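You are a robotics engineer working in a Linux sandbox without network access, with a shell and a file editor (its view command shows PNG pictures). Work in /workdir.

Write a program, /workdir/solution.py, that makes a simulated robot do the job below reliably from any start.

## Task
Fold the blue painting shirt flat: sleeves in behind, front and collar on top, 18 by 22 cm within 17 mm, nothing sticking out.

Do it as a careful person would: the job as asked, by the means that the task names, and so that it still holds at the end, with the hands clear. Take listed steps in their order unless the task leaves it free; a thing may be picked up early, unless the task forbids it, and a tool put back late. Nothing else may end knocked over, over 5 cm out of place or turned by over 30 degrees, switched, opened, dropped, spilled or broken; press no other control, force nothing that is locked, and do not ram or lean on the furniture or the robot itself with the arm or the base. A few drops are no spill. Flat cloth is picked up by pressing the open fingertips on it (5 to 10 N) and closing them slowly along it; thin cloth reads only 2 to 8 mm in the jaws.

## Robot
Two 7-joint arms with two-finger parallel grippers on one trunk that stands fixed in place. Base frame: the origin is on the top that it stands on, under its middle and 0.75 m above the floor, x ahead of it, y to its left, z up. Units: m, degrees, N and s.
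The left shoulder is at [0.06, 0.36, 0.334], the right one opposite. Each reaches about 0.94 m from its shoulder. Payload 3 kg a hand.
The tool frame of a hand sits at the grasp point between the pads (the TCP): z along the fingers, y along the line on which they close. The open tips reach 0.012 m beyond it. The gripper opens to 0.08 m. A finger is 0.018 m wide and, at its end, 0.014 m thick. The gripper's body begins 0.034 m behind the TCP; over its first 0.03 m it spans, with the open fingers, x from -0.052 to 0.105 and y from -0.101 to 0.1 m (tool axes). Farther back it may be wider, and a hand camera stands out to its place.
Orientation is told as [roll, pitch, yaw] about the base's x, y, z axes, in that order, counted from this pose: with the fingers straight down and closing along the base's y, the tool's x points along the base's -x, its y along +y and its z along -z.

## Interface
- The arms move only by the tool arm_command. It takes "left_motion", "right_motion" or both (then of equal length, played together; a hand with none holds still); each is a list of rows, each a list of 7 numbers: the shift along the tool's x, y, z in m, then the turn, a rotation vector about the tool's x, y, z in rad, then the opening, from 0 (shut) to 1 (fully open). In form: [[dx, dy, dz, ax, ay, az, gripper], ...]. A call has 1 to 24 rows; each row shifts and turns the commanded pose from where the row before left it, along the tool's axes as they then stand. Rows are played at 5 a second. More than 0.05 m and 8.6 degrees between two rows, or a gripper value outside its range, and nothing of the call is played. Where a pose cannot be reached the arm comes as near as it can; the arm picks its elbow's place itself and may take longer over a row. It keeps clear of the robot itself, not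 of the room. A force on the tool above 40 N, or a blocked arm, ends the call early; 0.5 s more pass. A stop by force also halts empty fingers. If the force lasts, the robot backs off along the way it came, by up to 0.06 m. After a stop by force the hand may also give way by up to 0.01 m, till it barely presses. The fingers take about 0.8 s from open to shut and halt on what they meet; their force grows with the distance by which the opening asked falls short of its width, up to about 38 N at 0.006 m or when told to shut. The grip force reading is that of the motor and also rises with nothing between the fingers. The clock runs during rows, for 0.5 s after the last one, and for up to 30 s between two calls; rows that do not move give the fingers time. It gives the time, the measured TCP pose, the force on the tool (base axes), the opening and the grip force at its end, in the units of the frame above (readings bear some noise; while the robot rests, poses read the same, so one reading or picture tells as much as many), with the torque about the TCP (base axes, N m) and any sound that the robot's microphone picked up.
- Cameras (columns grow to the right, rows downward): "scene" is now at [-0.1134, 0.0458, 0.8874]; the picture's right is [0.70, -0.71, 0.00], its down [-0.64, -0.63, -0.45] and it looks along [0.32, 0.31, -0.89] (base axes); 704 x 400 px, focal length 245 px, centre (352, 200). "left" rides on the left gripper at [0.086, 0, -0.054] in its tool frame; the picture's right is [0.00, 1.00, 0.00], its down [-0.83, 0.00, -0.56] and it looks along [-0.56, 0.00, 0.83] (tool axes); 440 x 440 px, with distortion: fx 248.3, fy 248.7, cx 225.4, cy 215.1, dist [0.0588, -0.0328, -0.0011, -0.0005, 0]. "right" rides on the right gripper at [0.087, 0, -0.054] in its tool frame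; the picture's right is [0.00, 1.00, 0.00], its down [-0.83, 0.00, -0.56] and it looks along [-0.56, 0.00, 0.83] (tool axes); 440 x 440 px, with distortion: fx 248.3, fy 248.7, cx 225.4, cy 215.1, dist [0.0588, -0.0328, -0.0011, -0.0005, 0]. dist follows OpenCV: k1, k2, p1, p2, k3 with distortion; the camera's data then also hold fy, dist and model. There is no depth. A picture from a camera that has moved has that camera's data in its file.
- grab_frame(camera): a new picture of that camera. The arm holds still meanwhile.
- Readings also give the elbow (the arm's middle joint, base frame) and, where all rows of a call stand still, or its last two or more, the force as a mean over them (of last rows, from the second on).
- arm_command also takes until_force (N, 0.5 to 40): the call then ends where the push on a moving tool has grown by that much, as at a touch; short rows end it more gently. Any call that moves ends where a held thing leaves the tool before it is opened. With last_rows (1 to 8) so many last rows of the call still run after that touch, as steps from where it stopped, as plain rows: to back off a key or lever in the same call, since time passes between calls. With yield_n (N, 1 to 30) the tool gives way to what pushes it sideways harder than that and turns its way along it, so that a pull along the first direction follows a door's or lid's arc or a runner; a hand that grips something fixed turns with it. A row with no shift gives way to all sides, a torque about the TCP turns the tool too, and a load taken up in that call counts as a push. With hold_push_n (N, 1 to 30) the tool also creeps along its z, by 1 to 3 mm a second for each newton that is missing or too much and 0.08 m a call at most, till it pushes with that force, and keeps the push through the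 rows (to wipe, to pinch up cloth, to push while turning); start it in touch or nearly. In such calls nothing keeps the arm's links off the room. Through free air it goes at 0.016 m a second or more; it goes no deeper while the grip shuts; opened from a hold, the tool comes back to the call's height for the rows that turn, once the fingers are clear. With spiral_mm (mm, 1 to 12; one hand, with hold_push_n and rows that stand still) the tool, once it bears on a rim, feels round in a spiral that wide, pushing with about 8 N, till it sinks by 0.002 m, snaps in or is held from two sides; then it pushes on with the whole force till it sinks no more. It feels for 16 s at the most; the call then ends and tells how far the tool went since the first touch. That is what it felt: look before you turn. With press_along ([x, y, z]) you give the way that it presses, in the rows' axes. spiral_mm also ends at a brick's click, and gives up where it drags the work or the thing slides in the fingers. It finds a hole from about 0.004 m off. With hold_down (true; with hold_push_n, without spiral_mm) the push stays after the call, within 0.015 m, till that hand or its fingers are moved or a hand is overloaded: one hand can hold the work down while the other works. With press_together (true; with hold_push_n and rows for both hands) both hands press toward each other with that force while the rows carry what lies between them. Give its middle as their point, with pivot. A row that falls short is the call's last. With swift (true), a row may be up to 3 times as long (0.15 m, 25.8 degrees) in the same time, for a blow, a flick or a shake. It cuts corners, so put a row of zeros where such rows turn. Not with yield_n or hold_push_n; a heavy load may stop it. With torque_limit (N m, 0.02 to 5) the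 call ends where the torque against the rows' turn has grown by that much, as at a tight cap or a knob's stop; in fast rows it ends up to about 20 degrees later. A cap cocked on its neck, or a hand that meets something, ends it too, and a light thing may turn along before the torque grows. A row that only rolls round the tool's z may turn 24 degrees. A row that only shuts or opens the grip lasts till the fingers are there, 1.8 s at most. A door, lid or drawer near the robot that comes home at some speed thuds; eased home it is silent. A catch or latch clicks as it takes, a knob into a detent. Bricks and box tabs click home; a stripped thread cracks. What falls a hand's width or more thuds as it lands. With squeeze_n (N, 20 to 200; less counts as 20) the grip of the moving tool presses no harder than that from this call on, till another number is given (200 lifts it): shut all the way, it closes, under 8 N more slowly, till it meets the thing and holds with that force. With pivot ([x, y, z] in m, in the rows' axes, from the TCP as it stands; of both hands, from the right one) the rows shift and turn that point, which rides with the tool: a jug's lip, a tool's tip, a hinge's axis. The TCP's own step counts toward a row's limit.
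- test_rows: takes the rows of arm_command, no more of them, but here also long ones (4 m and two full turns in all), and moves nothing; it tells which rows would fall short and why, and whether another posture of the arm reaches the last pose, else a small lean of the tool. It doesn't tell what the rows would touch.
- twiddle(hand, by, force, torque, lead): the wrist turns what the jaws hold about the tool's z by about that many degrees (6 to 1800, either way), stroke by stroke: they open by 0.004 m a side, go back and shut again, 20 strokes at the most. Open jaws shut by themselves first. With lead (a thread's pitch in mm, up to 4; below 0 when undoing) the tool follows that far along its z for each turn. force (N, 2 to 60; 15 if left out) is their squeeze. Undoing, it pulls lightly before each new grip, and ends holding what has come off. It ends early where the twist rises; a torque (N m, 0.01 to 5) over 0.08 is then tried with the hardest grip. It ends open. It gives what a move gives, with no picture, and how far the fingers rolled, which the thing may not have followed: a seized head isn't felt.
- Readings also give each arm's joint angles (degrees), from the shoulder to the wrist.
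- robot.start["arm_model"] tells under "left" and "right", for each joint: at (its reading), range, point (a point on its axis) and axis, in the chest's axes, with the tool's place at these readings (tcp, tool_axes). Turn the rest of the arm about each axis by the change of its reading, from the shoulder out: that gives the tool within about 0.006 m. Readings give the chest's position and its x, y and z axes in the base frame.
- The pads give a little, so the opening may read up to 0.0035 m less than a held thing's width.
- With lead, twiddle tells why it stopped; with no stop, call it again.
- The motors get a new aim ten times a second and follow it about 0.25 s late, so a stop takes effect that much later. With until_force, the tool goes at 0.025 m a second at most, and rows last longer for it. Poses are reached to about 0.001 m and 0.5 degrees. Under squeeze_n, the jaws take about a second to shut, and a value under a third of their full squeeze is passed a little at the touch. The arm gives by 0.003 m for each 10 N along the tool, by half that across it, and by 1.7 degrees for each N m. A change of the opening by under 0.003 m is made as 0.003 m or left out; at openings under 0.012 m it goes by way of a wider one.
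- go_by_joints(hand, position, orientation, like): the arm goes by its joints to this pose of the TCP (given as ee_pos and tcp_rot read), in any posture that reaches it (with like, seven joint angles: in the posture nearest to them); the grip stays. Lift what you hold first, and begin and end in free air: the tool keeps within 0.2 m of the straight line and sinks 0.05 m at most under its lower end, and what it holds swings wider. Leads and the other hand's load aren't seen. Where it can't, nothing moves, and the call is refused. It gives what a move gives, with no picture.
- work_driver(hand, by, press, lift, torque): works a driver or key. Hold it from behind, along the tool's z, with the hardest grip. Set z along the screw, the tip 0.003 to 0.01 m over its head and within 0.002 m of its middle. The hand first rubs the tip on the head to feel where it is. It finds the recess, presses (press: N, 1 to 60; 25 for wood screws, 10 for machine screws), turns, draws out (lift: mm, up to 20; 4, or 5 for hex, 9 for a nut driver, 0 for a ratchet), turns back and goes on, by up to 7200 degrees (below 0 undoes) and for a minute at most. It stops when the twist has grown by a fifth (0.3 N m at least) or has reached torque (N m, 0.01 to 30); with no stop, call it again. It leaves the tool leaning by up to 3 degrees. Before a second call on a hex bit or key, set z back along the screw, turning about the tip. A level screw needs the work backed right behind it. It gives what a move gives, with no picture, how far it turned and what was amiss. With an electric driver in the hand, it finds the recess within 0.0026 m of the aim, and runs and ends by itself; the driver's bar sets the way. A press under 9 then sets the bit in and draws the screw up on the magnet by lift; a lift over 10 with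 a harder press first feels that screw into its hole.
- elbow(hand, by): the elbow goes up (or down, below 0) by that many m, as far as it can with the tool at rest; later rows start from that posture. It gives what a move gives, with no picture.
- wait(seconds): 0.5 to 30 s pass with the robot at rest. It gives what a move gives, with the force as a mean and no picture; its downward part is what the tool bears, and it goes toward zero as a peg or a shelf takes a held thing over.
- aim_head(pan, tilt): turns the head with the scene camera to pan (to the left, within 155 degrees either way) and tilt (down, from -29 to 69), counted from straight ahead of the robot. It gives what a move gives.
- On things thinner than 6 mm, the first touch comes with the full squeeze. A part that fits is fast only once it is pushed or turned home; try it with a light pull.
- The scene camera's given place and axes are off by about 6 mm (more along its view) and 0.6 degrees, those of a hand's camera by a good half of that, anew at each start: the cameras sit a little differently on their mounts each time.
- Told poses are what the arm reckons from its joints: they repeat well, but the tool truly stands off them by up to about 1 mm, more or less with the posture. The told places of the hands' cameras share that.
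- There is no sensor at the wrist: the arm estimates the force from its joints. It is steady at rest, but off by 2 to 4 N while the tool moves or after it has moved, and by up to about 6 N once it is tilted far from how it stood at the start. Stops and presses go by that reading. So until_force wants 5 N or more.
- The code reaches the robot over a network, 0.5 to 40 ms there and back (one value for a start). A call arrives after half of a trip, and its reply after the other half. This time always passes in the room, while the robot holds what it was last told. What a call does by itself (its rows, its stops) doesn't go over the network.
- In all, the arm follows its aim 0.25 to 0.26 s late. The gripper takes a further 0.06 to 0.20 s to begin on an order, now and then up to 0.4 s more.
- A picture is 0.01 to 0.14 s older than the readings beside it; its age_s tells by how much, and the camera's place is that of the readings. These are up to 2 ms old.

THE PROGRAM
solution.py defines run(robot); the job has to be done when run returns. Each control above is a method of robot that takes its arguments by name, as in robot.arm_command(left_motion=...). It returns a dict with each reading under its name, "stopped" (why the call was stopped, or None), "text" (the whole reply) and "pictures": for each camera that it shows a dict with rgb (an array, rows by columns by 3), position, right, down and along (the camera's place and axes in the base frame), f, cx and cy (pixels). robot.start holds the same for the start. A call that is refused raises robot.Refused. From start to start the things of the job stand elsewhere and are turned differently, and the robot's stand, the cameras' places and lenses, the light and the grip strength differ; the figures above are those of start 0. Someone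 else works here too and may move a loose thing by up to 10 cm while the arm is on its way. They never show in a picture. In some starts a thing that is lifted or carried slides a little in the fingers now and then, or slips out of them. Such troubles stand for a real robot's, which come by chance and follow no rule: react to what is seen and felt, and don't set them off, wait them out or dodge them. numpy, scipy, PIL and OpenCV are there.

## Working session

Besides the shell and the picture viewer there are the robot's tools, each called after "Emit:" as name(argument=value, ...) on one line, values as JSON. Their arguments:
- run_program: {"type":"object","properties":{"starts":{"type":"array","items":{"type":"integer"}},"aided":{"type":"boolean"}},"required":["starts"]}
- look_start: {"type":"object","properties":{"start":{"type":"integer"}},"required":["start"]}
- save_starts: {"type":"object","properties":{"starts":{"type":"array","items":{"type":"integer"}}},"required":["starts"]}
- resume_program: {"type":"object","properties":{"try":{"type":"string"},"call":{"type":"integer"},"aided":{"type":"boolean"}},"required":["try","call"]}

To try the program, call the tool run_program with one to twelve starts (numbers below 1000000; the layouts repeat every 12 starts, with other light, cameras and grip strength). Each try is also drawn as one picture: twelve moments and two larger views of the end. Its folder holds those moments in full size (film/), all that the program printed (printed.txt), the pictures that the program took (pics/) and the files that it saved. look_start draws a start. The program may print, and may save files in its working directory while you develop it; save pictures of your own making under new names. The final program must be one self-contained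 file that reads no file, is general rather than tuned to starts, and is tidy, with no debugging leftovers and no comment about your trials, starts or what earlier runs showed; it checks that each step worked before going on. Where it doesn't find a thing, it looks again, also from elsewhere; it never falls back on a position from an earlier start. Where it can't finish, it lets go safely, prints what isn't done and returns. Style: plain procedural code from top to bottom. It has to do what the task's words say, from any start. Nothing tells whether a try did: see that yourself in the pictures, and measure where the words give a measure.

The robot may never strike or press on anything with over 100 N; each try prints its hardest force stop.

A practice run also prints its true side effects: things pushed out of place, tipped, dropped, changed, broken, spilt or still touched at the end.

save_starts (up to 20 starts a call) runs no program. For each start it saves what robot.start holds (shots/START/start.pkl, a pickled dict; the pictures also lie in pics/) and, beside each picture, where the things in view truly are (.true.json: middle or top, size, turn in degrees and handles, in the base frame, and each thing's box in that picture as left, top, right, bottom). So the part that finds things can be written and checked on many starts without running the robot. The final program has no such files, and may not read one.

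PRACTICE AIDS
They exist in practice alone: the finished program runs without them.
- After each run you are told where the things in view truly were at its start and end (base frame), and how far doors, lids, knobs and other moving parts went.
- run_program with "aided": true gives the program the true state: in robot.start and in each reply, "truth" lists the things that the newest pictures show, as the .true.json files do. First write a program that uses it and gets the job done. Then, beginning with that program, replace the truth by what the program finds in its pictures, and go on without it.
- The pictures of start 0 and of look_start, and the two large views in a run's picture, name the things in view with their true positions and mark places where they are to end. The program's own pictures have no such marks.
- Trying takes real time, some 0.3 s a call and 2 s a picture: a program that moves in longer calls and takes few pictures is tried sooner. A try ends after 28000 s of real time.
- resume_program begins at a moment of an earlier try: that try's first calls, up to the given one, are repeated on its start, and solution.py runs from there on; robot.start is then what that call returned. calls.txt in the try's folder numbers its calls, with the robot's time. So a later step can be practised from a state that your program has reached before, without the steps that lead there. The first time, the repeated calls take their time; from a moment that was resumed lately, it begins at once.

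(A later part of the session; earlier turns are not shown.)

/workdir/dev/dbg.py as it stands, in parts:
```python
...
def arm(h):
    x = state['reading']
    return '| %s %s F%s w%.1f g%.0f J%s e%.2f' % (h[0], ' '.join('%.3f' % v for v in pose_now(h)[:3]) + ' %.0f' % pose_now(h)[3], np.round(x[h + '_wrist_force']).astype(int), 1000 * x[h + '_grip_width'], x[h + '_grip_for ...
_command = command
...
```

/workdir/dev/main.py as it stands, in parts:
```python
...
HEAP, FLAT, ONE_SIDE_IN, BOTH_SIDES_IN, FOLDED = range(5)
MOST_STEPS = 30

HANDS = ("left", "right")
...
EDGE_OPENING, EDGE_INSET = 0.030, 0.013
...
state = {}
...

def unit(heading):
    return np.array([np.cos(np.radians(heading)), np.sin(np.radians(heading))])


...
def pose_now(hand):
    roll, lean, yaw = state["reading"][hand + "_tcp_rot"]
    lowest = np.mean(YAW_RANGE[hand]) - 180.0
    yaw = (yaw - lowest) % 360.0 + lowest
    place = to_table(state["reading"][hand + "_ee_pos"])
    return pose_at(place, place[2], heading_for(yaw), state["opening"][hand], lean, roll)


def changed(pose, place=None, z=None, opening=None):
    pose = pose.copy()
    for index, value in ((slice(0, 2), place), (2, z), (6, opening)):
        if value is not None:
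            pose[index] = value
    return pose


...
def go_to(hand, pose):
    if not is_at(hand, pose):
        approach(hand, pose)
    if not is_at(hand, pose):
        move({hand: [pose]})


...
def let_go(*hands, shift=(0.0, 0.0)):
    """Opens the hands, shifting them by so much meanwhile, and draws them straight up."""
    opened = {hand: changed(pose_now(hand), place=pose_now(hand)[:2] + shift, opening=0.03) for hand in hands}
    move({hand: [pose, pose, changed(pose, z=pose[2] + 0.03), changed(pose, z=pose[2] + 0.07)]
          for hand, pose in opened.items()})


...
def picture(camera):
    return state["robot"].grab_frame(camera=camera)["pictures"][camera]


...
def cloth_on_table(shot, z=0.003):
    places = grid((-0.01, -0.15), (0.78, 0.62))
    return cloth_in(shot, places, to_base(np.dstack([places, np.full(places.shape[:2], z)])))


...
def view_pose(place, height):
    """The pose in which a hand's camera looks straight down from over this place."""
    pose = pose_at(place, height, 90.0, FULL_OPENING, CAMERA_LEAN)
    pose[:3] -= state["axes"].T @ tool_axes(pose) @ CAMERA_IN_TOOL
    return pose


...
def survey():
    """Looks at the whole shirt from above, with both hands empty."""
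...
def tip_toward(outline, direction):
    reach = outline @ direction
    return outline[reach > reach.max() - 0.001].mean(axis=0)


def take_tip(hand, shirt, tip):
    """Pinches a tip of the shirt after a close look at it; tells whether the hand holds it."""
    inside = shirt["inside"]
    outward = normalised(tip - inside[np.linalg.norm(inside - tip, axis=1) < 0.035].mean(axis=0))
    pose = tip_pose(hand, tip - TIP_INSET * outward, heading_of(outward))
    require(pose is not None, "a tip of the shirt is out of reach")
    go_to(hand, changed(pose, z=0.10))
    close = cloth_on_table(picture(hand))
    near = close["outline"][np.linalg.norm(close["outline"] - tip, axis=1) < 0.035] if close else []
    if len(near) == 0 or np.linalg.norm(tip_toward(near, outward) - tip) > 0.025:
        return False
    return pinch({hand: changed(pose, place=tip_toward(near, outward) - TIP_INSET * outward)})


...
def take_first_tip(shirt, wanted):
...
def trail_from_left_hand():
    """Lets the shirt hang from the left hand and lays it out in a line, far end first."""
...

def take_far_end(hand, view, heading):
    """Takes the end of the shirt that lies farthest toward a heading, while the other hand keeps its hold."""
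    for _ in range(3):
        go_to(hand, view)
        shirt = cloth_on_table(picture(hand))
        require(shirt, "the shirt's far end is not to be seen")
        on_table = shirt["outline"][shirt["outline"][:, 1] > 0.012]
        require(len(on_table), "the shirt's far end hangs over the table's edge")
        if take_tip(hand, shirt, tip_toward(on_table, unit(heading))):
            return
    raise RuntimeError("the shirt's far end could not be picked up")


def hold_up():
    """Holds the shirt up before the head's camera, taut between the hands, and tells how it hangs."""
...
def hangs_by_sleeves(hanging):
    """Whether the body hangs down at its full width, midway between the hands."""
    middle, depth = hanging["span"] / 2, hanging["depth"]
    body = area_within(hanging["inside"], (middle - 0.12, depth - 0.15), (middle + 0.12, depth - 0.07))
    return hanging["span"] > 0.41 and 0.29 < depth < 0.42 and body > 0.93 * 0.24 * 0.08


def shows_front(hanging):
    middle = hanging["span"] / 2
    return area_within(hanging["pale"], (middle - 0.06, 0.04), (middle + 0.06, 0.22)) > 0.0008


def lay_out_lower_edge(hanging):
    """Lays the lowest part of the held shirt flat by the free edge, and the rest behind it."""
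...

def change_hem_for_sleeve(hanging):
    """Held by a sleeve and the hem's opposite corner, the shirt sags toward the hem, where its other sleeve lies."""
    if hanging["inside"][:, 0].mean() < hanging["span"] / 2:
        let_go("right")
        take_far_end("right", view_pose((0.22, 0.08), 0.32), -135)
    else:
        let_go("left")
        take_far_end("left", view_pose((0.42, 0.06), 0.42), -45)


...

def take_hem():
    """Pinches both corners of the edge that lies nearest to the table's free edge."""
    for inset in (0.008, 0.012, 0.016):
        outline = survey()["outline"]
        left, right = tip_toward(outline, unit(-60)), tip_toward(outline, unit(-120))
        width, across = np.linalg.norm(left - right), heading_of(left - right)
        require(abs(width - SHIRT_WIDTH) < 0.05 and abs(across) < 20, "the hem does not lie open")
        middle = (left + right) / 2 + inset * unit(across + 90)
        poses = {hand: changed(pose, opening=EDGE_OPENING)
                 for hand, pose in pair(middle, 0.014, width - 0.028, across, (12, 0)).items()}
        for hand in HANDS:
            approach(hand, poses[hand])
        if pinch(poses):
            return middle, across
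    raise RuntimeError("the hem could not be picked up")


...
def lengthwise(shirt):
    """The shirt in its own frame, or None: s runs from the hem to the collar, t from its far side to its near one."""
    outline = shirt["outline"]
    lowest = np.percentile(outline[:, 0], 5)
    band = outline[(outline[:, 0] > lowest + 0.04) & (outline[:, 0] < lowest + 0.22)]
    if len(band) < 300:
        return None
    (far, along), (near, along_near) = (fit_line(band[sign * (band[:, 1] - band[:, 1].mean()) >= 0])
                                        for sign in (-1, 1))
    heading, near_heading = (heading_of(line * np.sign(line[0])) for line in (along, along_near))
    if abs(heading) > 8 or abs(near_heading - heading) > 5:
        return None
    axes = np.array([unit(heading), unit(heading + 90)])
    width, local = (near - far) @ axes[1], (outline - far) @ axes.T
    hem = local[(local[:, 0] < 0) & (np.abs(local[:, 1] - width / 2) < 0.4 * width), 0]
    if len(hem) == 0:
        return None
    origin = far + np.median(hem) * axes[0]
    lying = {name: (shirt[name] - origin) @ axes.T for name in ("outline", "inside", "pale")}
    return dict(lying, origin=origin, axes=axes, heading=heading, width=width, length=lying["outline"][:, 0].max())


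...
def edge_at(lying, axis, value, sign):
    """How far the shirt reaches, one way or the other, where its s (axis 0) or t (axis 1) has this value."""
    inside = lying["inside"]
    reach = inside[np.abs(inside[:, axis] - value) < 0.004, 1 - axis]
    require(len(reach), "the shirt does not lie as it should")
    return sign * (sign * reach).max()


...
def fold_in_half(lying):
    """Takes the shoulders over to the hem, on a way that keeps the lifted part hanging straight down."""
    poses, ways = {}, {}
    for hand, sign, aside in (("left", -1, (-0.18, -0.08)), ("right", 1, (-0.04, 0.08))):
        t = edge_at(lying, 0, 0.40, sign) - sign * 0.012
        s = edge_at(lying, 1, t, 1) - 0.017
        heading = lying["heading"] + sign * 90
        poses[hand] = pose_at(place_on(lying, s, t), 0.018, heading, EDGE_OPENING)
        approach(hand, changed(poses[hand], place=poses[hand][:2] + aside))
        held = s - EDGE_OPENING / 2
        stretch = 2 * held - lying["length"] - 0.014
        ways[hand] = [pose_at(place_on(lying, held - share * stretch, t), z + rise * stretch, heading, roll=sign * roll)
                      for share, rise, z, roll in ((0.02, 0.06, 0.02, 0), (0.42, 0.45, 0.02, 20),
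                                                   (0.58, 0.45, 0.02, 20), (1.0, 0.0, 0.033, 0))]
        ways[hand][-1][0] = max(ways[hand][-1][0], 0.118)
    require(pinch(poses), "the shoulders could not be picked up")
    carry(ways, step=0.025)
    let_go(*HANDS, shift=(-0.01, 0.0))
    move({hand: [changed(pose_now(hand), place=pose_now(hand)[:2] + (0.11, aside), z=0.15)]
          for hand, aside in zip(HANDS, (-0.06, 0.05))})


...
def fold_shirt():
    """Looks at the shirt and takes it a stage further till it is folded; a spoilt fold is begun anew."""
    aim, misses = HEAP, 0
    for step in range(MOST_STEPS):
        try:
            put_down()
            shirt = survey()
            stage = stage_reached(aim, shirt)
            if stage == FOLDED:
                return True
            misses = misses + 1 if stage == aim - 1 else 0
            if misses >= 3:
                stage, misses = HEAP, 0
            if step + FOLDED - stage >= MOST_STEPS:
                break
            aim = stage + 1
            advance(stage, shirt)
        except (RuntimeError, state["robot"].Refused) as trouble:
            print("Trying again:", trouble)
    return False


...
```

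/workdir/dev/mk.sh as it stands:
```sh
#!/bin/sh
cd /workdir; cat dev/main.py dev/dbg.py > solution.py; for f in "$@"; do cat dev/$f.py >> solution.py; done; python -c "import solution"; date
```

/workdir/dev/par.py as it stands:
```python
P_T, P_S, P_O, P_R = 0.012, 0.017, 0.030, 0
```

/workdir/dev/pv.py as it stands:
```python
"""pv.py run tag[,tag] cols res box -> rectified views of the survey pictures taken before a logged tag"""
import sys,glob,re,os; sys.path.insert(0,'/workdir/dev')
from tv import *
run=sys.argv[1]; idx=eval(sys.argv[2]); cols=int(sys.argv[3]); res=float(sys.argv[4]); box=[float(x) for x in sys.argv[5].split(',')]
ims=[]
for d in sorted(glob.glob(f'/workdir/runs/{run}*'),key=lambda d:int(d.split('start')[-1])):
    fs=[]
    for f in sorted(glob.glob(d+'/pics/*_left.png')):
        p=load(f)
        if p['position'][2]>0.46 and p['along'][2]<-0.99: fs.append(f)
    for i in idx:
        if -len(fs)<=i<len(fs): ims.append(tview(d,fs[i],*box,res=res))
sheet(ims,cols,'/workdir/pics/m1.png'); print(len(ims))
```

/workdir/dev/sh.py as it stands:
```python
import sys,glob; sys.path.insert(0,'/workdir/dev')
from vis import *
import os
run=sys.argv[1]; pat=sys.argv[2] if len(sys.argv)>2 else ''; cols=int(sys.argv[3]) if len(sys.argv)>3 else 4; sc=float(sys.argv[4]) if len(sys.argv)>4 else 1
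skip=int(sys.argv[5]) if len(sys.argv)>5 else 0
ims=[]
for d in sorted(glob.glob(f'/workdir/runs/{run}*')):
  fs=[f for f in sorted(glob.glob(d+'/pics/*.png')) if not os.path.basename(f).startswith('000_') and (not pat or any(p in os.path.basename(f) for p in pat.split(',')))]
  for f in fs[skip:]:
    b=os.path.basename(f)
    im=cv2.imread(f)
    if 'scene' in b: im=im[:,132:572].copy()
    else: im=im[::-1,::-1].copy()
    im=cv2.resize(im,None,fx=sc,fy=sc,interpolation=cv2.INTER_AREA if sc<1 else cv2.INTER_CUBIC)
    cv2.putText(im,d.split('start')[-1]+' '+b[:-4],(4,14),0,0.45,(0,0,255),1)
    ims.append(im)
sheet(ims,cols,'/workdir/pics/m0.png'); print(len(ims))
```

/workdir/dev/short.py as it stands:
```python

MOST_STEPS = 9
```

View /workdir/pics/m0.png

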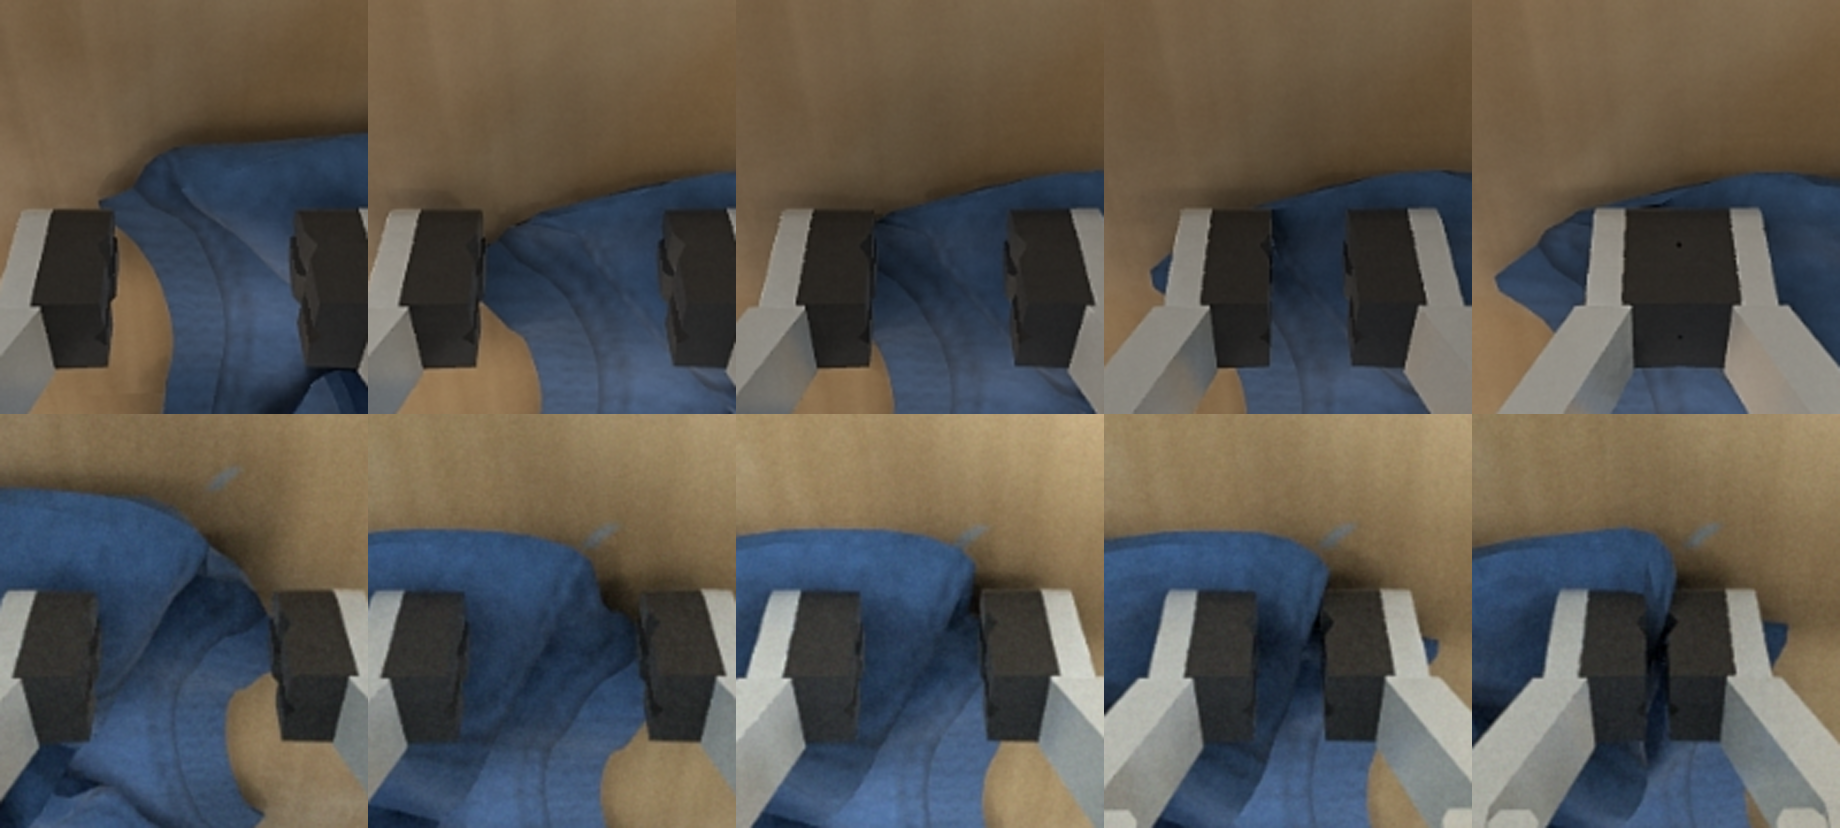

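```bash
cd /workdir && python dev/sh.py 028_start19 scene 5 0.75 1; grep -nE "STAGE|HANG|MISS|ERROR|force|stopped" runs/028_start19/log.txt | grep -v until_force | cut -c1-150 | head -40
```

```text
13
11:STAGE 0 -> 0 area 0.0299 None
35:HANG span 0.508 depth 0.357 area 0.121 mid 0.004 True True
60:STAGE 1 -> 1 area 0.1391 {'origin': [0.096, 0.072], 'heading': -0.37, 'width': 0.32, 'length': 0.43}
74:STAGE 2 -> 0 area 0.1098 None
98:HANG span 0.502 depth 0.339 area 0.099 mid -0.014 False False
121:HANG span 0.494 depth 0.350 area 0.105 mid -0.011 False False
153:HANG span 0.507 depth 0.261 area 0.088 mid 0.032 False False
170:HANG span 0.507 depth 0.304 area 0.104 mid 0.028 False False
202:HANG span 0.508 depth 0.300 area 0.087 mid -0.021 False False
219:HANG span 0.508 depth 0.338 area 0.101 mid -0.005 False False
251:HANG span 0.504 depth 0.349 area 0.119 mid 0.003 True False
260:ERROR RuntimeError('the sleeves were not found') ['advance', 'lay_out_hem']
263:STAGE 1 -> 0 area 0.0528 None
269:542.0/2140 n=11 hold_push_n | l 0.569 0.213 0.015 29 F[-1  2  0] w24.5 g0 J[ 58  17  13 159] e0.64 stopped in row 1 (left hand): the force on the 
271:MISS
298:HANG span 0.500 depth 0.339 area 0.122 mid 0.011 True False
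327:MISS
341:HANG span 0.488 depth 0.276 area 0.095 mid -0.021 False False
358:HANG span 0.461 depth 0.293 area 0.091 mid -0.017 True False
390:HANG span 0.507 depth 0.304 area 0.088 mid -0.006 False False
407:HANG span 0.499 depth 0.282 area 0.084 mid -0.017 False False
447:MISS
451:ERROR RuntimeError('the shirt could not be picked up') ['advance', 'lay_out_hem', 'take_first_tip']
454:STAGE 1 -> 0 area 0.0560 None
485:ERROR RuntimeError('the shirt could not be picked up') ['advance', 'lay_out_hem', 'take_first_tip']
488:STAGE 1 -> 0 area 0.0560 None
```

View /workdir/pics/m0.png

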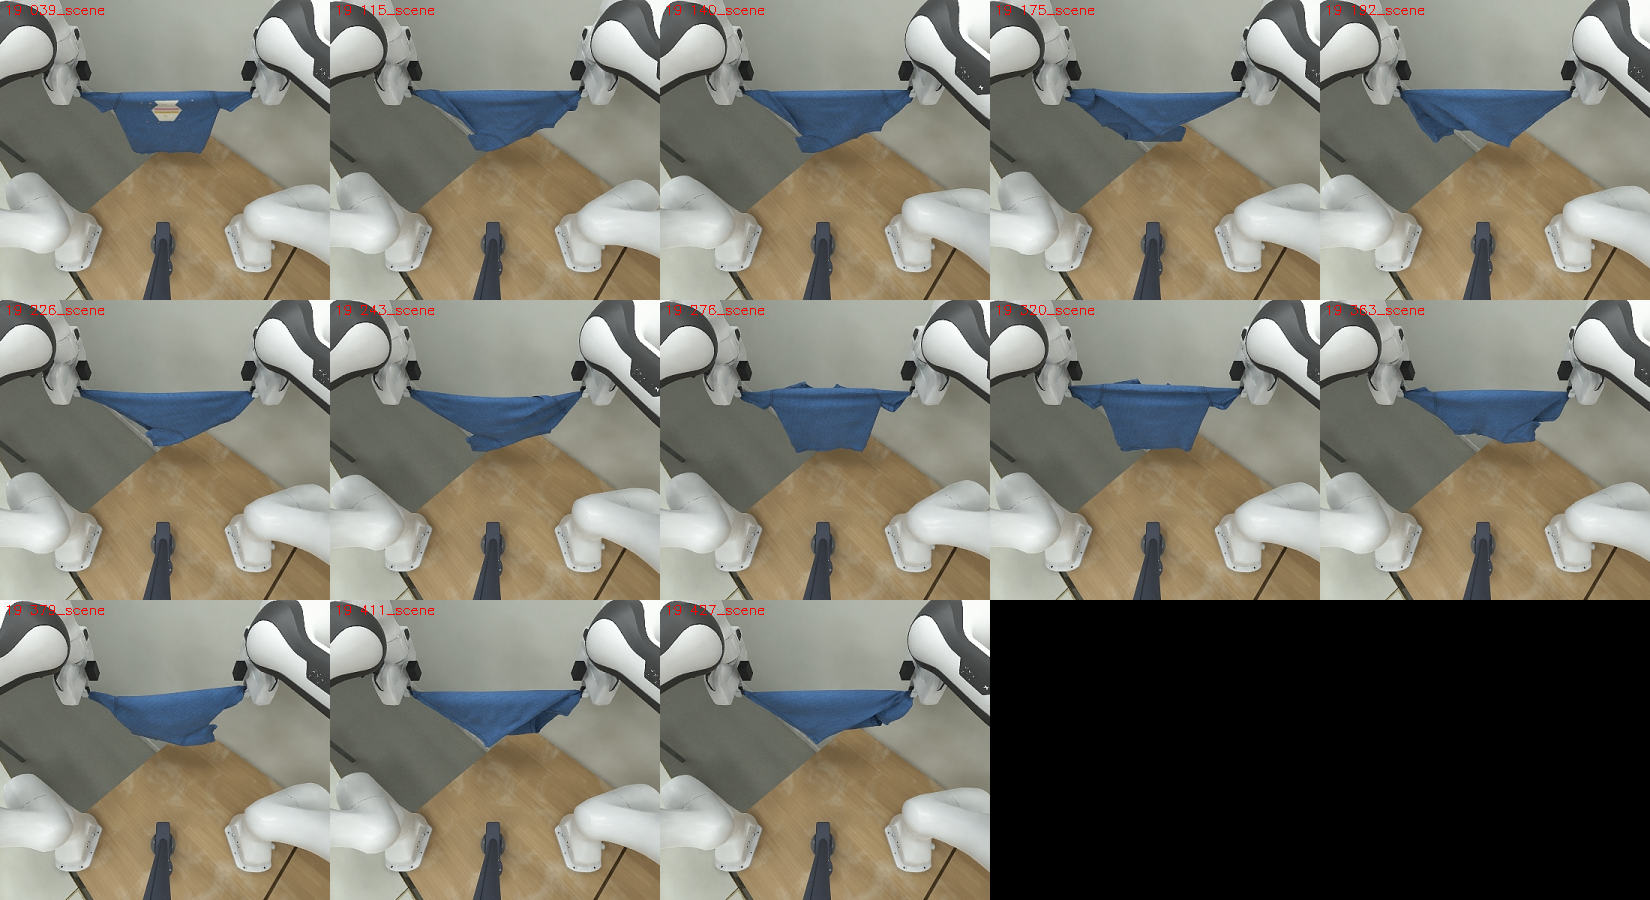

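```bash
cd /workdir && grep -h -B3 -A2 "the force on the" runs/028_start1[69]/log.txt | cut -c1-420; sed -n 60,74p runs/028_start19/log.txt | cut -c1-230; python dev/pv.py 028_start19 "[2,3,4,5,6,7,8,9]" 4 0.0014 0.0,0.64,-0.08,0.44
```

```text
 87.9/410 swing | r 0.220 0.118 0.150 178 F[ 0  0 -1] w30.4 g0 J[ 30   2   5 148] e0.28 
 89.2/413 n=4  | l 0.479 0.107 0.027 -2 F[-1  1  0] w29.6 g0 J[ 44  15   9 158] e0.64 | r 0.198 0.118 0.028 178 F[ 1 -1  0] w30.4 g0 J[ 29  23   2 144] e0.24 
 90.7/422 n=4 until_force | l 0.479 0.107 0.016 -2 F[0 1 2] w29.8 g0 J[ 44  17   9 158] e0.63 | r 0.199 0.118 0.015 178 F[ 1 -2  1] w30.4 g0 J[ 29  26   3 144] e0.24 
 96.5/464 n=11 hold_push_n | l 0.479 0.107 0.016 -2 F[-1 -1  6] w3.2 g3 J[ 44  17   8 158] e0.63 | r 0.199 0.118 0.015 178 F[-1  1  2] w3.2 g8 J[ 28  26   3 144] e0.24 stopped in row 7 (left hand): the force on the tool passed its limit at 40 N (the readings are from after the stop); the commanded pose is now the measured one
101.8/501 n=23  | l 0.360 0.067 0.469 -90 F[-1  0 -2] w2.8 g2 J[ 62 -21 -13 120] e0.84 | r 0.361 0.355 0.469 90 F[ 0 -1  1] w3.0 g7 J[  8 -58  29 135] e0.46 
103.4/510 swing | l 0.360 0.066 0.470 -90 F[-1  0 -2] w2.8 g3 J[ 35 -22  10 121] e0.84 
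--
538.1/2127 n=5  | l 0.561 0.204 0.100 28 F[0 0 2] w24.3 g0 J[ 57  -2  10 162] e0.74 
      truth left [[0.204, 0.129, 0.003], [0.469, 0.143, 0.002], [0.569, 0.203, 0.011], [0.124, 0.185, 0.002], [0.352, 0.14, 0.008]] [0.077 0.467] 0.38 0.053
539.2/2129 n=2  | l 0.570 0.212 0.034 29 F[-1  0  2] w24.3 g0 J[ 58  13  12 160] e0.66 
540.8/2135 n=5 until_force | l 0.569 0.213 0.015 29 F[-1  1  1] w24.3 g0 J[ 58  17  13 159] e0.64 stopped in row 5 (left hand): the force on the tool passed its limit at 40 N (the readings are from after the stop); the commanded pose is now the measured one
542.0/2140 n=11 hold_push_n | l 0.569 0.213 0.015 29 F[-1  2  0] w24.5 g0 J[ 58  17  13 159] e0.64 stopped in row 1 (left hand): the force on the tool passed its limit at 40 N (the readings are from after the stop); the commanded pose is now the measured one
543.5/2145 n=4  | l 0.569 0.212 0.084 29 F[-1 -1  1] w29.4 g0 J[ 58   0  12 163] e0.73 
MISS
STAGE 1 -> 1 area 0.1391 {'origin': [0.096, 0.072], 'heading': -0.37, 'width': 0.32, 'length': 0.43}
115.2/531 swing | l 0.440 0.052 0.149 -1 F[-1  1  2] w30.1 g0 J[ 34 -10  12 162] e0.78 
118.5/534 swing | r 0.220 0.084 0.150 -0 F[-2  1  1] w30.1 g0 J[ 30   8   6 140] e0.27 
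119.8/537 n=4  | l 0.448 0.051 0.030 -0 F[-2  1  1] w30.1 g0 J[ 37  16   3 161] e0.64 | r 0.114 0.084 0.031 -0 F[-1  2  2] w30.1 g0 J[ 23  28   1 133] e0.21 
121.3/546 n=4 until_force | l 0.448 0.052 0.015 -0 F[-1  2  4] w30.1 g0 J[ 40  19   1 160] e0.62 | r 0.114 0.084 0.015 -1 F[0 0 1] w30.1 g0 J[ 23  31   1 132] e0.21 
129.2/600 n=11 hold_push_n | l 0.448 0.052 0.015 -1 F[-1  1  7] w2.2 g44 J[ 40  20   0 160] e0.62 | r 0.114 0.084 0.015 -0 F[-1  0  8] w4.2 g10 J[ 23  31   1 132] e0.21 
131.4/614 n=8  | l 0.442 -0.048 0.022 -0 F[-1  1  0] w2.2 g44 J[ 22  19   4 157] e0.64 | r 0.106 -0.018 0.021 0 F[-1  2 -1] w4.0 g9 J[ 26  40   1 111] e0.21 
133.5/628 n=8  | l 0.440 0.103 0.030 -0 F[-2  0  2] w2.2 g44 J[ 38  17   8 158] e0.63 | r 0.106 0.073 0.029 0 F[-1  1  1] w4.0 g9 J[ 23  30   1 130] e0.21 
135.0/636 n=4  | l 0.440 0.104 0.099 -0 F[-1  0  1] w30.2 g0 J[ 25   1  27 162] e0.72 | r 0.106 0.074 0.099 0 F[ 0  1 -1] w30.1 g0 J[ 23  19   1 132] e0.23 
136.5/637 n=4  | r 0.220 0.072 0.150 -0 F[ 0  1 -2] w30.1 g0 J[ 31   9   5 138] e0.27 
139.7/640 swing | r 0.220 0.366 0.450 90 F[-2  3  1] w30.1 g0 J[ 20 -65   2 150] e0.40 
140.8/641 n=3  | l 0.440 0.104 0.150 0 F[0 1 1] w30.2 g0 J[ 28 -10  27 162] e0.78 
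143.0/643 swing | l 0.340 0.029 0.387 90 F[0 1 0] w30.2 g0 J[ 39 -12  -9 126] e0.79 
      truth left [[0.089, 0.075, 0.015], [0.081, 0.266, 0.009], [0.393, 0.301, 0.001], [0.401, 0.074, 0.02], [0.503, 0.135, 0.002]] [0.244 0.41 ] 0.73 0.034
STAGE 2 -> 0 area 0.1098 None
8
```

View /workdir/pics/m1.png

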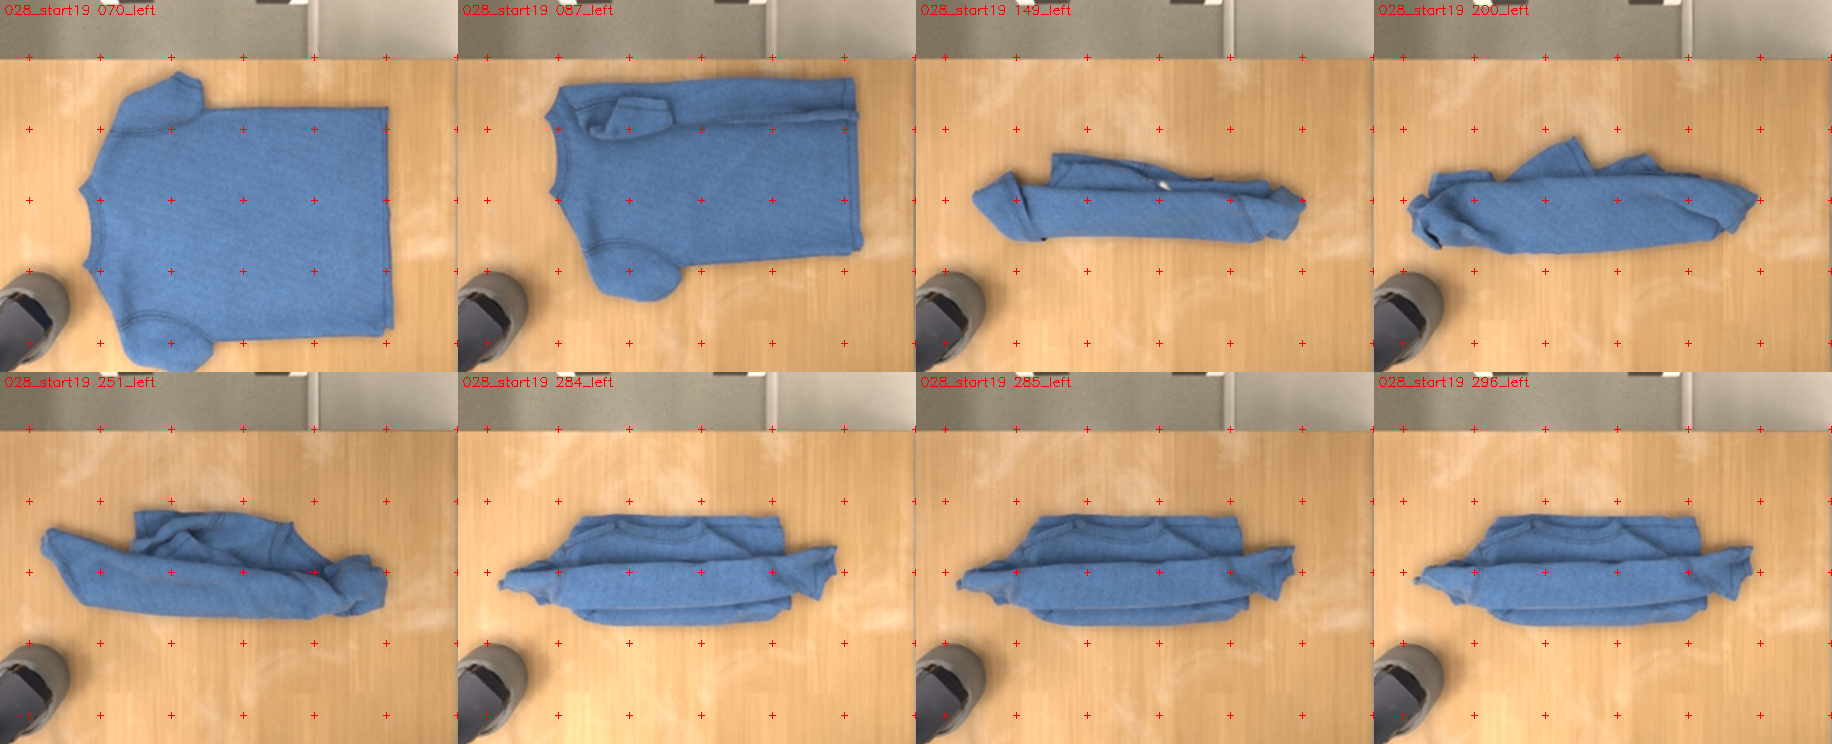

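```bash
cd /workdir && sed -n 428,466p runs/028_start19/log.txt | grep -v truth | cut -c1-150; python dev/tv.py 028_start19 left -9:-1 4 0.0014 0.0,0.74,-0.08,0.44
```

```text
857.8/3116 swing | l 0.220 0.218 0.150 -144 F[0 0 2] w23.8 g0 J[ 54  24   7 115] e0.61 
860.0/3117 n=5  | l 0.091 0.217 0.100 -145 F[-2  3 -1] w23.8 g0 J[ 72  44 -15  96] e0.55 
861.9/3119 n=6  | l 0.220 0.217 0.150 -144 F[-3  2  4] w23.8 g0 J[ 52  24   9 115] e0.61 
867.8/3122 swing | l 0.340 0.029 0.387 90 F[-1  1  1] w23.8 g0 J[ 38 -12  -8 126] e0.79 
873.4/3126 swing | l 0.219 0.256 0.149 -155 F[1 1 1] w23.8 g0 J[ 54  26  11 112] e0.60 
874.9/3127 n=5  | l 0.101 0.256 0.101 -155 F[-1  2  1] w23.8 g0 J[ 73  43 -13  98] e0.55 
876.6/3129 n=5  | l 0.220 0.256 0.150 -155 F[-1  0  1] w23.8 g0 J[ 53  26  12 112] e0.60 
881.9/3131 swing | l 0.340 0.029 0.387 90 F[-3  1 -1] w23.8 g0 J[ 37 -12  -7 126] e0.79 
886.7/3135 swing | l 0.271 0.120 0.150 -114 F[-2  0  0] w23.8 g0 J[ 42  15  10 130] e0.65 
887.6/3135 n=2  | l 0.270 0.120 0.101 -114 F[-1  2  0] w23.8 g0 J[ 43  21   9 130] e0.62 
888.7/3137 n=2  | l 0.263 0.125 0.034 -114 F[0 0 1] w23.8 g0 J[ 44  31   8 126] e0.57 
890.4/3143 n=5 until_force | l 0.263 0.124 0.015 -114 F[0 0 4] w23.8 g0 J[ 45  34   6 125] e0.56 
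893.8/3158 n=11 hold_push_n | l 0.264 0.125 0.015 -114 F[-1 -1  6] w0.0 g34 J[ 44  34   7 125] e0.56 
895.5/3165 n=4  | l 0.264 0.125 0.084 -114 F[-1  0  1] w30.1 g0 J[ 42  24  10 128] e0.60 
MISS
896.6/3166 n=3  | l 0.264 0.125 0.150 -114 F[0 2 1] w30.1 g0 J[ 40  16  13 128] e0.64 
901.2/3169 swing | l 0.340 0.029 0.387 90 F[-1  1  0] w30.1 g0 J[ 37 -12  -7 126] e0.79 
ERROR RuntimeError('the shirt could not be picked up') ['advance', 'lay_out_hem', 'take_first_tip']
Trying again: the shirt could not be picked up
STAGE 1 -> 0 area 0.0560 None
903.3/3172 swing | l 0.440 0.221 0.150 24 F[-2  1  2] w30.1 g0 J[ 52  -5  18 156] e0.76 
904.9/3173 n=5  | l 0.556 0.220 0.100 24 F[0 1 3] w24.0 g0 J[ 55  -1  15 160] e0.73 
906.7/3175 n=6  | l 0.439 0.221 0.151 24 F[-2  0  1] w24.0 g0 J[ 52  -5  18 156] e0.76 
908.6/3177 swing | l 0.340 0.029 0.387 90 F[-1  0  2] w24.0 g0 J[ 39 -12  -9 126] e0.79 
910.6/3178 swing | l 0.440 0.221 0.150 28 F[-1  2  1] w24.0 g0 J[ 54  -5  16 156] e0.76 
912.1/3179 n=5  | l 0.557 0.222 0.101 28 F[-1  0  1] w24.0 g0 J[ 57  -1  13 161] e0.74 
914.0/3181 n=6  | l 0.439 0.221 0.150 28 F[-1  1  0] w24.0 g0 J[ 53  -4  17 156] e0.75 
915.9/3182 swing | l 0.340 0.028 0.387 90 F[-2  1  1] w24.0 g0 J[ 39 -12  -9 126] e0.79 
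8
```

View /workdir/pics/m1.png

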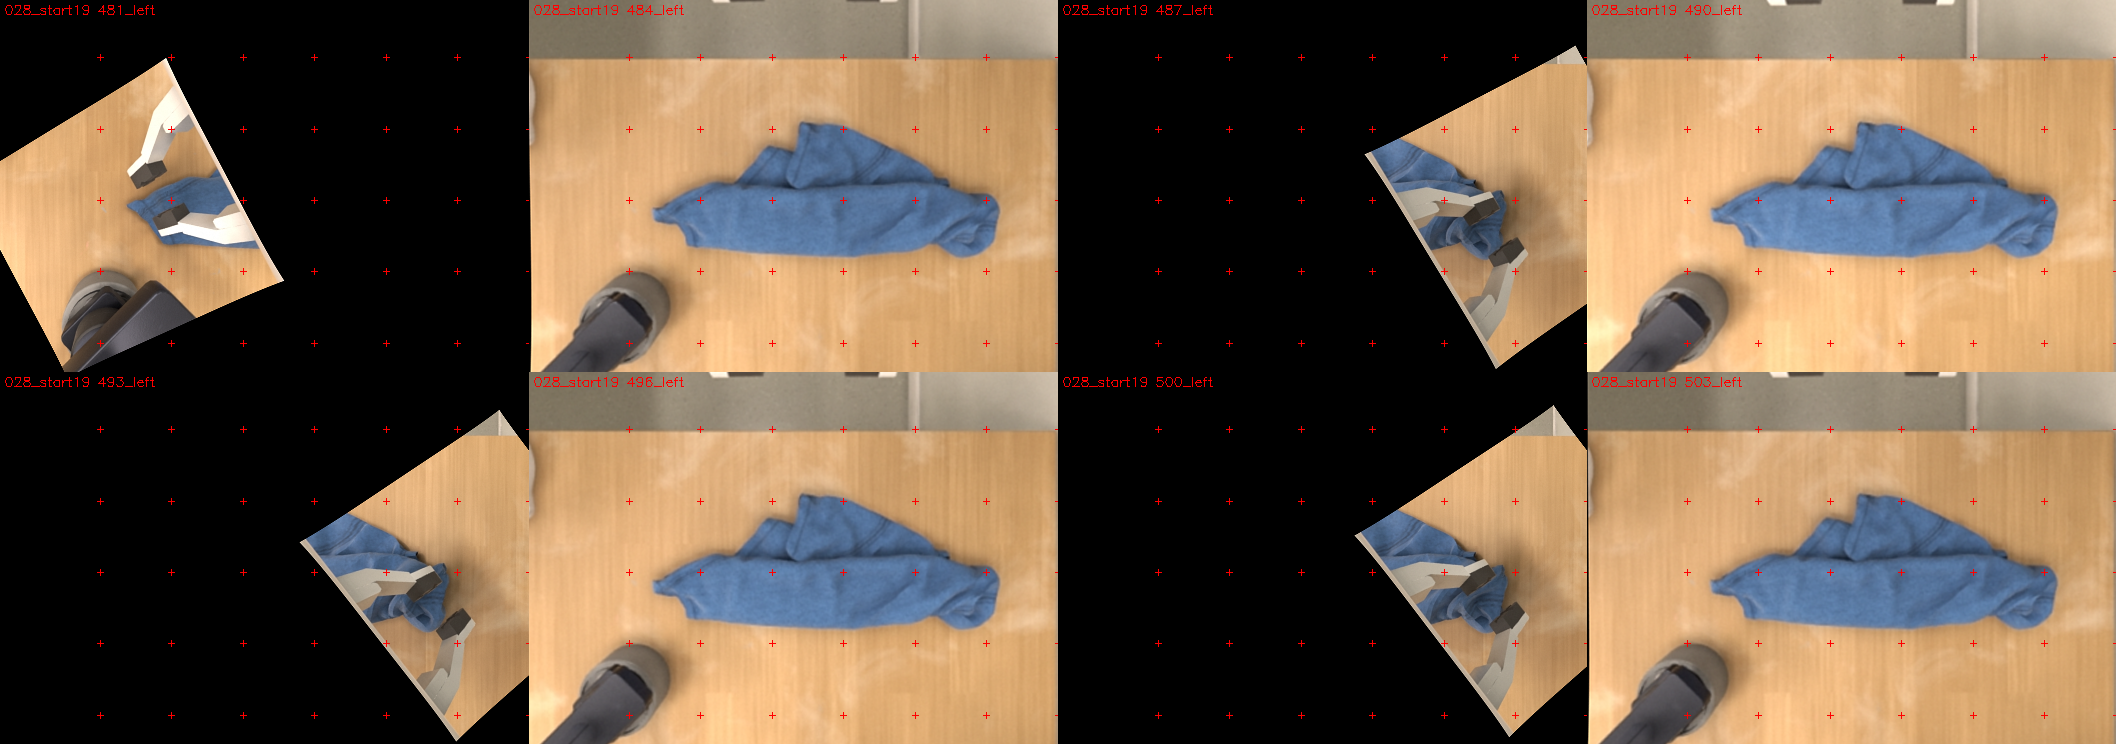

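```bash
cd /workdir && for k in 1 2 3 4; do echo stage $k: $(grep -h -B3 "STAGE $k -> $k" runs/02[48]_*/log.txt | grep "truth left" | awk '{print $NF}' | tr '\n' ' '); done; grep -h HANG runs/02[48]_*/log.txt | grep "True True" | awk '{printf "%s/%s/%s ", $3,$5,$7}'; echo; grep -h "STAGE [123] -> [123]" runs/028_*/log.txt | sed 's/STAGE //; s/area//' | tr -d "{}':[]," | sort -s -k3,3 | awk '{printf "%s %s %s %s h%s w%s l%s\n",$3,$4,$6,$7,$9,$11,$13}' | column -c 200
```

```text
stage 1: 0.034 0.035 0.031 0.029 0.031 0.026 0.033 0.029 0.032 0.028 0.033 0.029 0.028 0.039 0.024 0.023 0.038 0.027 0.031 0.028 0.033 0.029
stage 2: 0.037 0.038 0.033 0.033 0.039 0.036 0.032 0.032 0.035 0.031 0.032 0.036 0.032 0.03 0.033 0.036 0.034 0.031 0.04 0.036 0.03
stage 3: 0.035 0.037 0.036 0.034 0.039 0.036 0.034 0.029 0.028 0.032 0.038 0.03 0.033 0.033 0.037 0.03 0.03 0.039 0.039 0.032
stage 4: 0.049 0.056 0.049 0.04 0.041 0.049 0.045 0.038 0.043 0.043 0.042 0.038 0.046 0.041 0.052 0.048
0.507/0.355/0.122 0.507/0.365/0.126 0.507/0.369/0.117 0.508/0.376/0.122 0.508/0.358/0.121 0.508/0.344/0.119 0.508/0.367/0.126 0.499/0.326/0.099 0.507/0.345/0.116 0.484/0.325/0.100 0.463/0.389/0.109 0.507/0.361/0.119 0.508/0.323/0.103 0.508/0.359/0.120 0.508/0.351/0.119 0.509/0.364/0.118 0.507/0.341/0.109 0.508/0.357/0.121 0.508/0.335/0.112 0.428/0.359/0.111 0.508/0.364/0.118 0.502/0.365/0.118 bash: column: command not found
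```

```bash
cd /workdir && python - <<'EOF'
p='/workdir/dev/main.py'; s=open(p).read()
def rep(a,b):
    global s
    assert s.count(a)==1,(a,s.count(a))
    s=s.replace(a,b)
# close look
rep('''    go_to(hand, changed(pose, z=0.10))
    close''','''    go_to(hand, changed(pose, place=pose[:2] - 0.0012 * pose[4] * unit(pose[3]), z=0.10))
    close''')
# generic route
a=s.index("def change_hem_for_sleeve"); b=s.index("def take_hem")
s=s[:a]+'''def sags_by_right_hand(hanging):
    """Whether the shirt hangs lowest near the right hand, as it does when that hand holds a corner of the hem."""
    return hanging["span"] > 0.41 and tip_toward(hanging["outline"], unit(90))[0] < hanging["span"] / 2


def lay_out_hem(shirt):
    """Regrasps the shirt till it hangs by its sleeves with the front to the robot, and lays its hem out.

    Held by a sleeve and the hem's opposite corner, the shirt's lowest tip is the other sleeve.
    Held by both sleeves with its back to the robot, the left hand has to take the right hand's sleeve.
    """
    wanted = None
    while time_is_left():
        take_first_tip(shirt, wanted)
        trail_from_left_hand()
        take_far_end(view_pose((0.22, 0.14), 0.30), 170)
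        hanging = hold_up()
        lay_out_lower_edge(hanging)
        if not hangs_by_sleeves(hanging) and sags_by_right_hand(hanging):
            let_go("right")
            take_far_end(view_pose((0.24, 0.08), 0.32), -110)
            hanging = hold_up()
            lay_out_lower_edge(hanging)
        right_sleeve = pose_now("right")[:2]
        let_go(*HANDS)
        if hangs_by_sleeves(hanging) and shows_front(hanging):
            return
        shirt = survey()
        wanted = right_sleeve if hangs_by_sleeves(hanging) else tip_toward(shirt["outline"], unit(-90))
    raise RuntimeError("the sleeves were not found")


'''+s[b:]
rep('''def take_far_end(hand, view, heading):
    """Takes the end of the shirt that lies farthest toward a heading, while the other hand keeps its hold."""
    for _ in range(3):
        go_to(hand, view)
        shirt = cloth_on_table(picture(hand))''','''def take_far_end(view, heading):
    """Takes the end that lies farthest toward a heading with the right hand, while the left keeps its hold."""
    for _ in range(3):
        go_to("right", view)
        shirt = cloth_on_table(picture("right"))''')
rep('''if take_tip(hand, shirt, tip_toward(on_table''','''if take_tip("right", shirt, tip_toward(on_table''')
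rep("MOST_STEPS = 30","TIME_LIMIT = 3000")
rep('''def unit(heading):''','''def time_is_left():
    return state["reading"]["clock"] < TIME_LIMIT


def unit(heading):''')
rep('''    aim, misses = HEAP, 0
    for step in range(MOST_STEPS):''','''    aim, misses = HEAP, 0
    for _ in range(MOST_STEPS):''')
rep('''            if step + FOLDED - stage >= MOST_STEPS:
                break''','''            if stage == HEAP and not time_is_left():
                break''')
rep("TIME_LIMIT = 3000","MOST_STEPS, TIME_LIMIT = 60, 3000")
rep("abs(near_heading - heading) > 5","abs(near_heading - heading) > 9")
rep('''        t = edge_at(lying, 0, 0.40, sign) - sign * 0.012
        s = edge_at(lying, 1, t, 1) - 0.017''','''        t = edge_at(lying, 0, 0.39, sign) - sign * P_T
        s = edge_at(lying, 1, t - sign * (0.012 - P_T), 1) - P_S''')
rep("0.018, heading, EDGE_OPENING)","0.018, heading, P_O, roll=-sign * P_R)")
rep("held = s - EDGE_OPENING / 2","held = s - P_O / 2")
open(p,'w').write(s)
EOF
echo "TIME_LIMIT = 420" > dev/short.py
sed -i "s/np.round(x\[h + '_joint angles'\]\[:4\])/np.round(x[h + '_joint angles'][:6])/" dev/dbg.py
echo "P_T, P_S, P_O, P_R = 0.009, 0.031, 0.022, 0" > dev/par.py; dev/mk.sh resume par
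```

```text
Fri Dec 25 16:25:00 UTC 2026
```

Emit:
resume_program(try="028_start15", call=80, aided=true)

```text
start 15: the program ran to its end; ended at 226 s after 12 calls; force stops 0; side effects: none; picture: runs/030_start15/film.png
truly, at the start (base frame, m): blue painting shirt middle [0.298, 0.084, 0.022], its own corners (two of the hem, then the upper outer ends) [[0.317, 0.136, 0.003], [0.3, 0.077, 0.002], [0.231, 0.103, 0.001], [0.411, 0.035, 0.002]], the middle of its top edge [0.292, 0.026, 0.002], 22% lying open
truly, at the end (base frame, m): blue painting shirt middle [0.39, 0.0, 0.007], its own corners (two of the hem, then the upper outer ends) [[0.573, -0.136, 0.011], [0.534, -0.162, 0.021], [0.267, 0.064, 0.012], [0.344, 0.115, 0.013]], the middle of its top edge [0.256, 0.137, 0.002], 49% lying open
FINAL 3 miss 3 [0.177 0.447] 0.033
```

```bash
cd /workdir && echo "P_T, P_S, P_O, P_R = 0.016, 0.027, 0.024, 7" > dev/par.py; dev/mk.sh resume par
```

```text
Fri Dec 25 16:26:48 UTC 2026
```

Emit:
resume_program(try="028_start15", call=80, aided=true)

```text
start 15: the program ran to its end; ended at 225 s after 14 calls; force stops 0; side effects: none; picture: runs/031_start15/film.png
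truly, at the start (base frame, m): blue painting shirt middle [0.298, 0.084, 0.022], its own corners (two of the hem, then the upper outer ends) [[0.317, 0.136, 0.003], [0.3, 0.077, 0.002], [0.231, 0.103, 0.001], [0.411, 0.035, 0.002]], the middle of its top edge [0.292, 0.026, 0.002], 22% lying open
truly, at the end (base frame, m): blue painting shirt middle [0.46, -0.079, 0.014], its own corners (two of the hem, then the upper outer ends) [[0.581, -0.143, 0.01], [0.545, -0.168, 0.019], [0.427, -0.105, 0.015], [0.44, -0.014, 0.017]], the middle of its top edge [0.512, -0.139, 0.012], 28% lying open
FINAL 3 4 [0.182 0.233] 0.041
```

```bash
cd /workdir; grep -h -A1 hold_push runs/03[01]*/log.txt | cut -c1-220; python dev/tv.py 030,031 left -1: 3 0.0006 0.04,0.36,0.0,0.27
```

```text
212.8/ 49 n=11 hold_push_n | l 0.491 0.054 0.016 -91 F[ 1 -1  7] w0.0 g26 J[-16  24  33 157 -81  13] e0.67 | r 0.488 0.199 0.016 89 F[0 2 6] w3.5 g4 J[ 65  26   3 143  -7  11] e0.38 
216.6/ 62 n=4  | l 0.491 0.054 0.084 -91 F[ 0 -1  1] w29.9 g0 J[-64   7  91 168 -30  14] e0.74 | r 0.488 0.200 0.084 89 F[ 0  1 -1] w29.9 g0 J[ 63  14   6 146  -4  21] e0.35 
--
208.6/ 30 n=11 hold_push_n | l 0.496 0.062 0.017 -91 F[2 1 8] w1.8 g33 J[ -30   30   44  156 -108   17] e0.70 | r 0.492 0.192 0.016 89 F[0 0 6] w2.5 g33 J[ 67  27   2 138 -22  19] e0.38 
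213.5/ 74 n=22  | l 0.144 0.065 0.030 -91 F[0 3 3] w1.6 g33 J[  3  60  46  94 -53  51] e0.54 | r 0.152 0.199 0.031 89 F[0 2 1] w2.3 g33 J[ 18  22   5 146 -10  12] e0.22 
2
```

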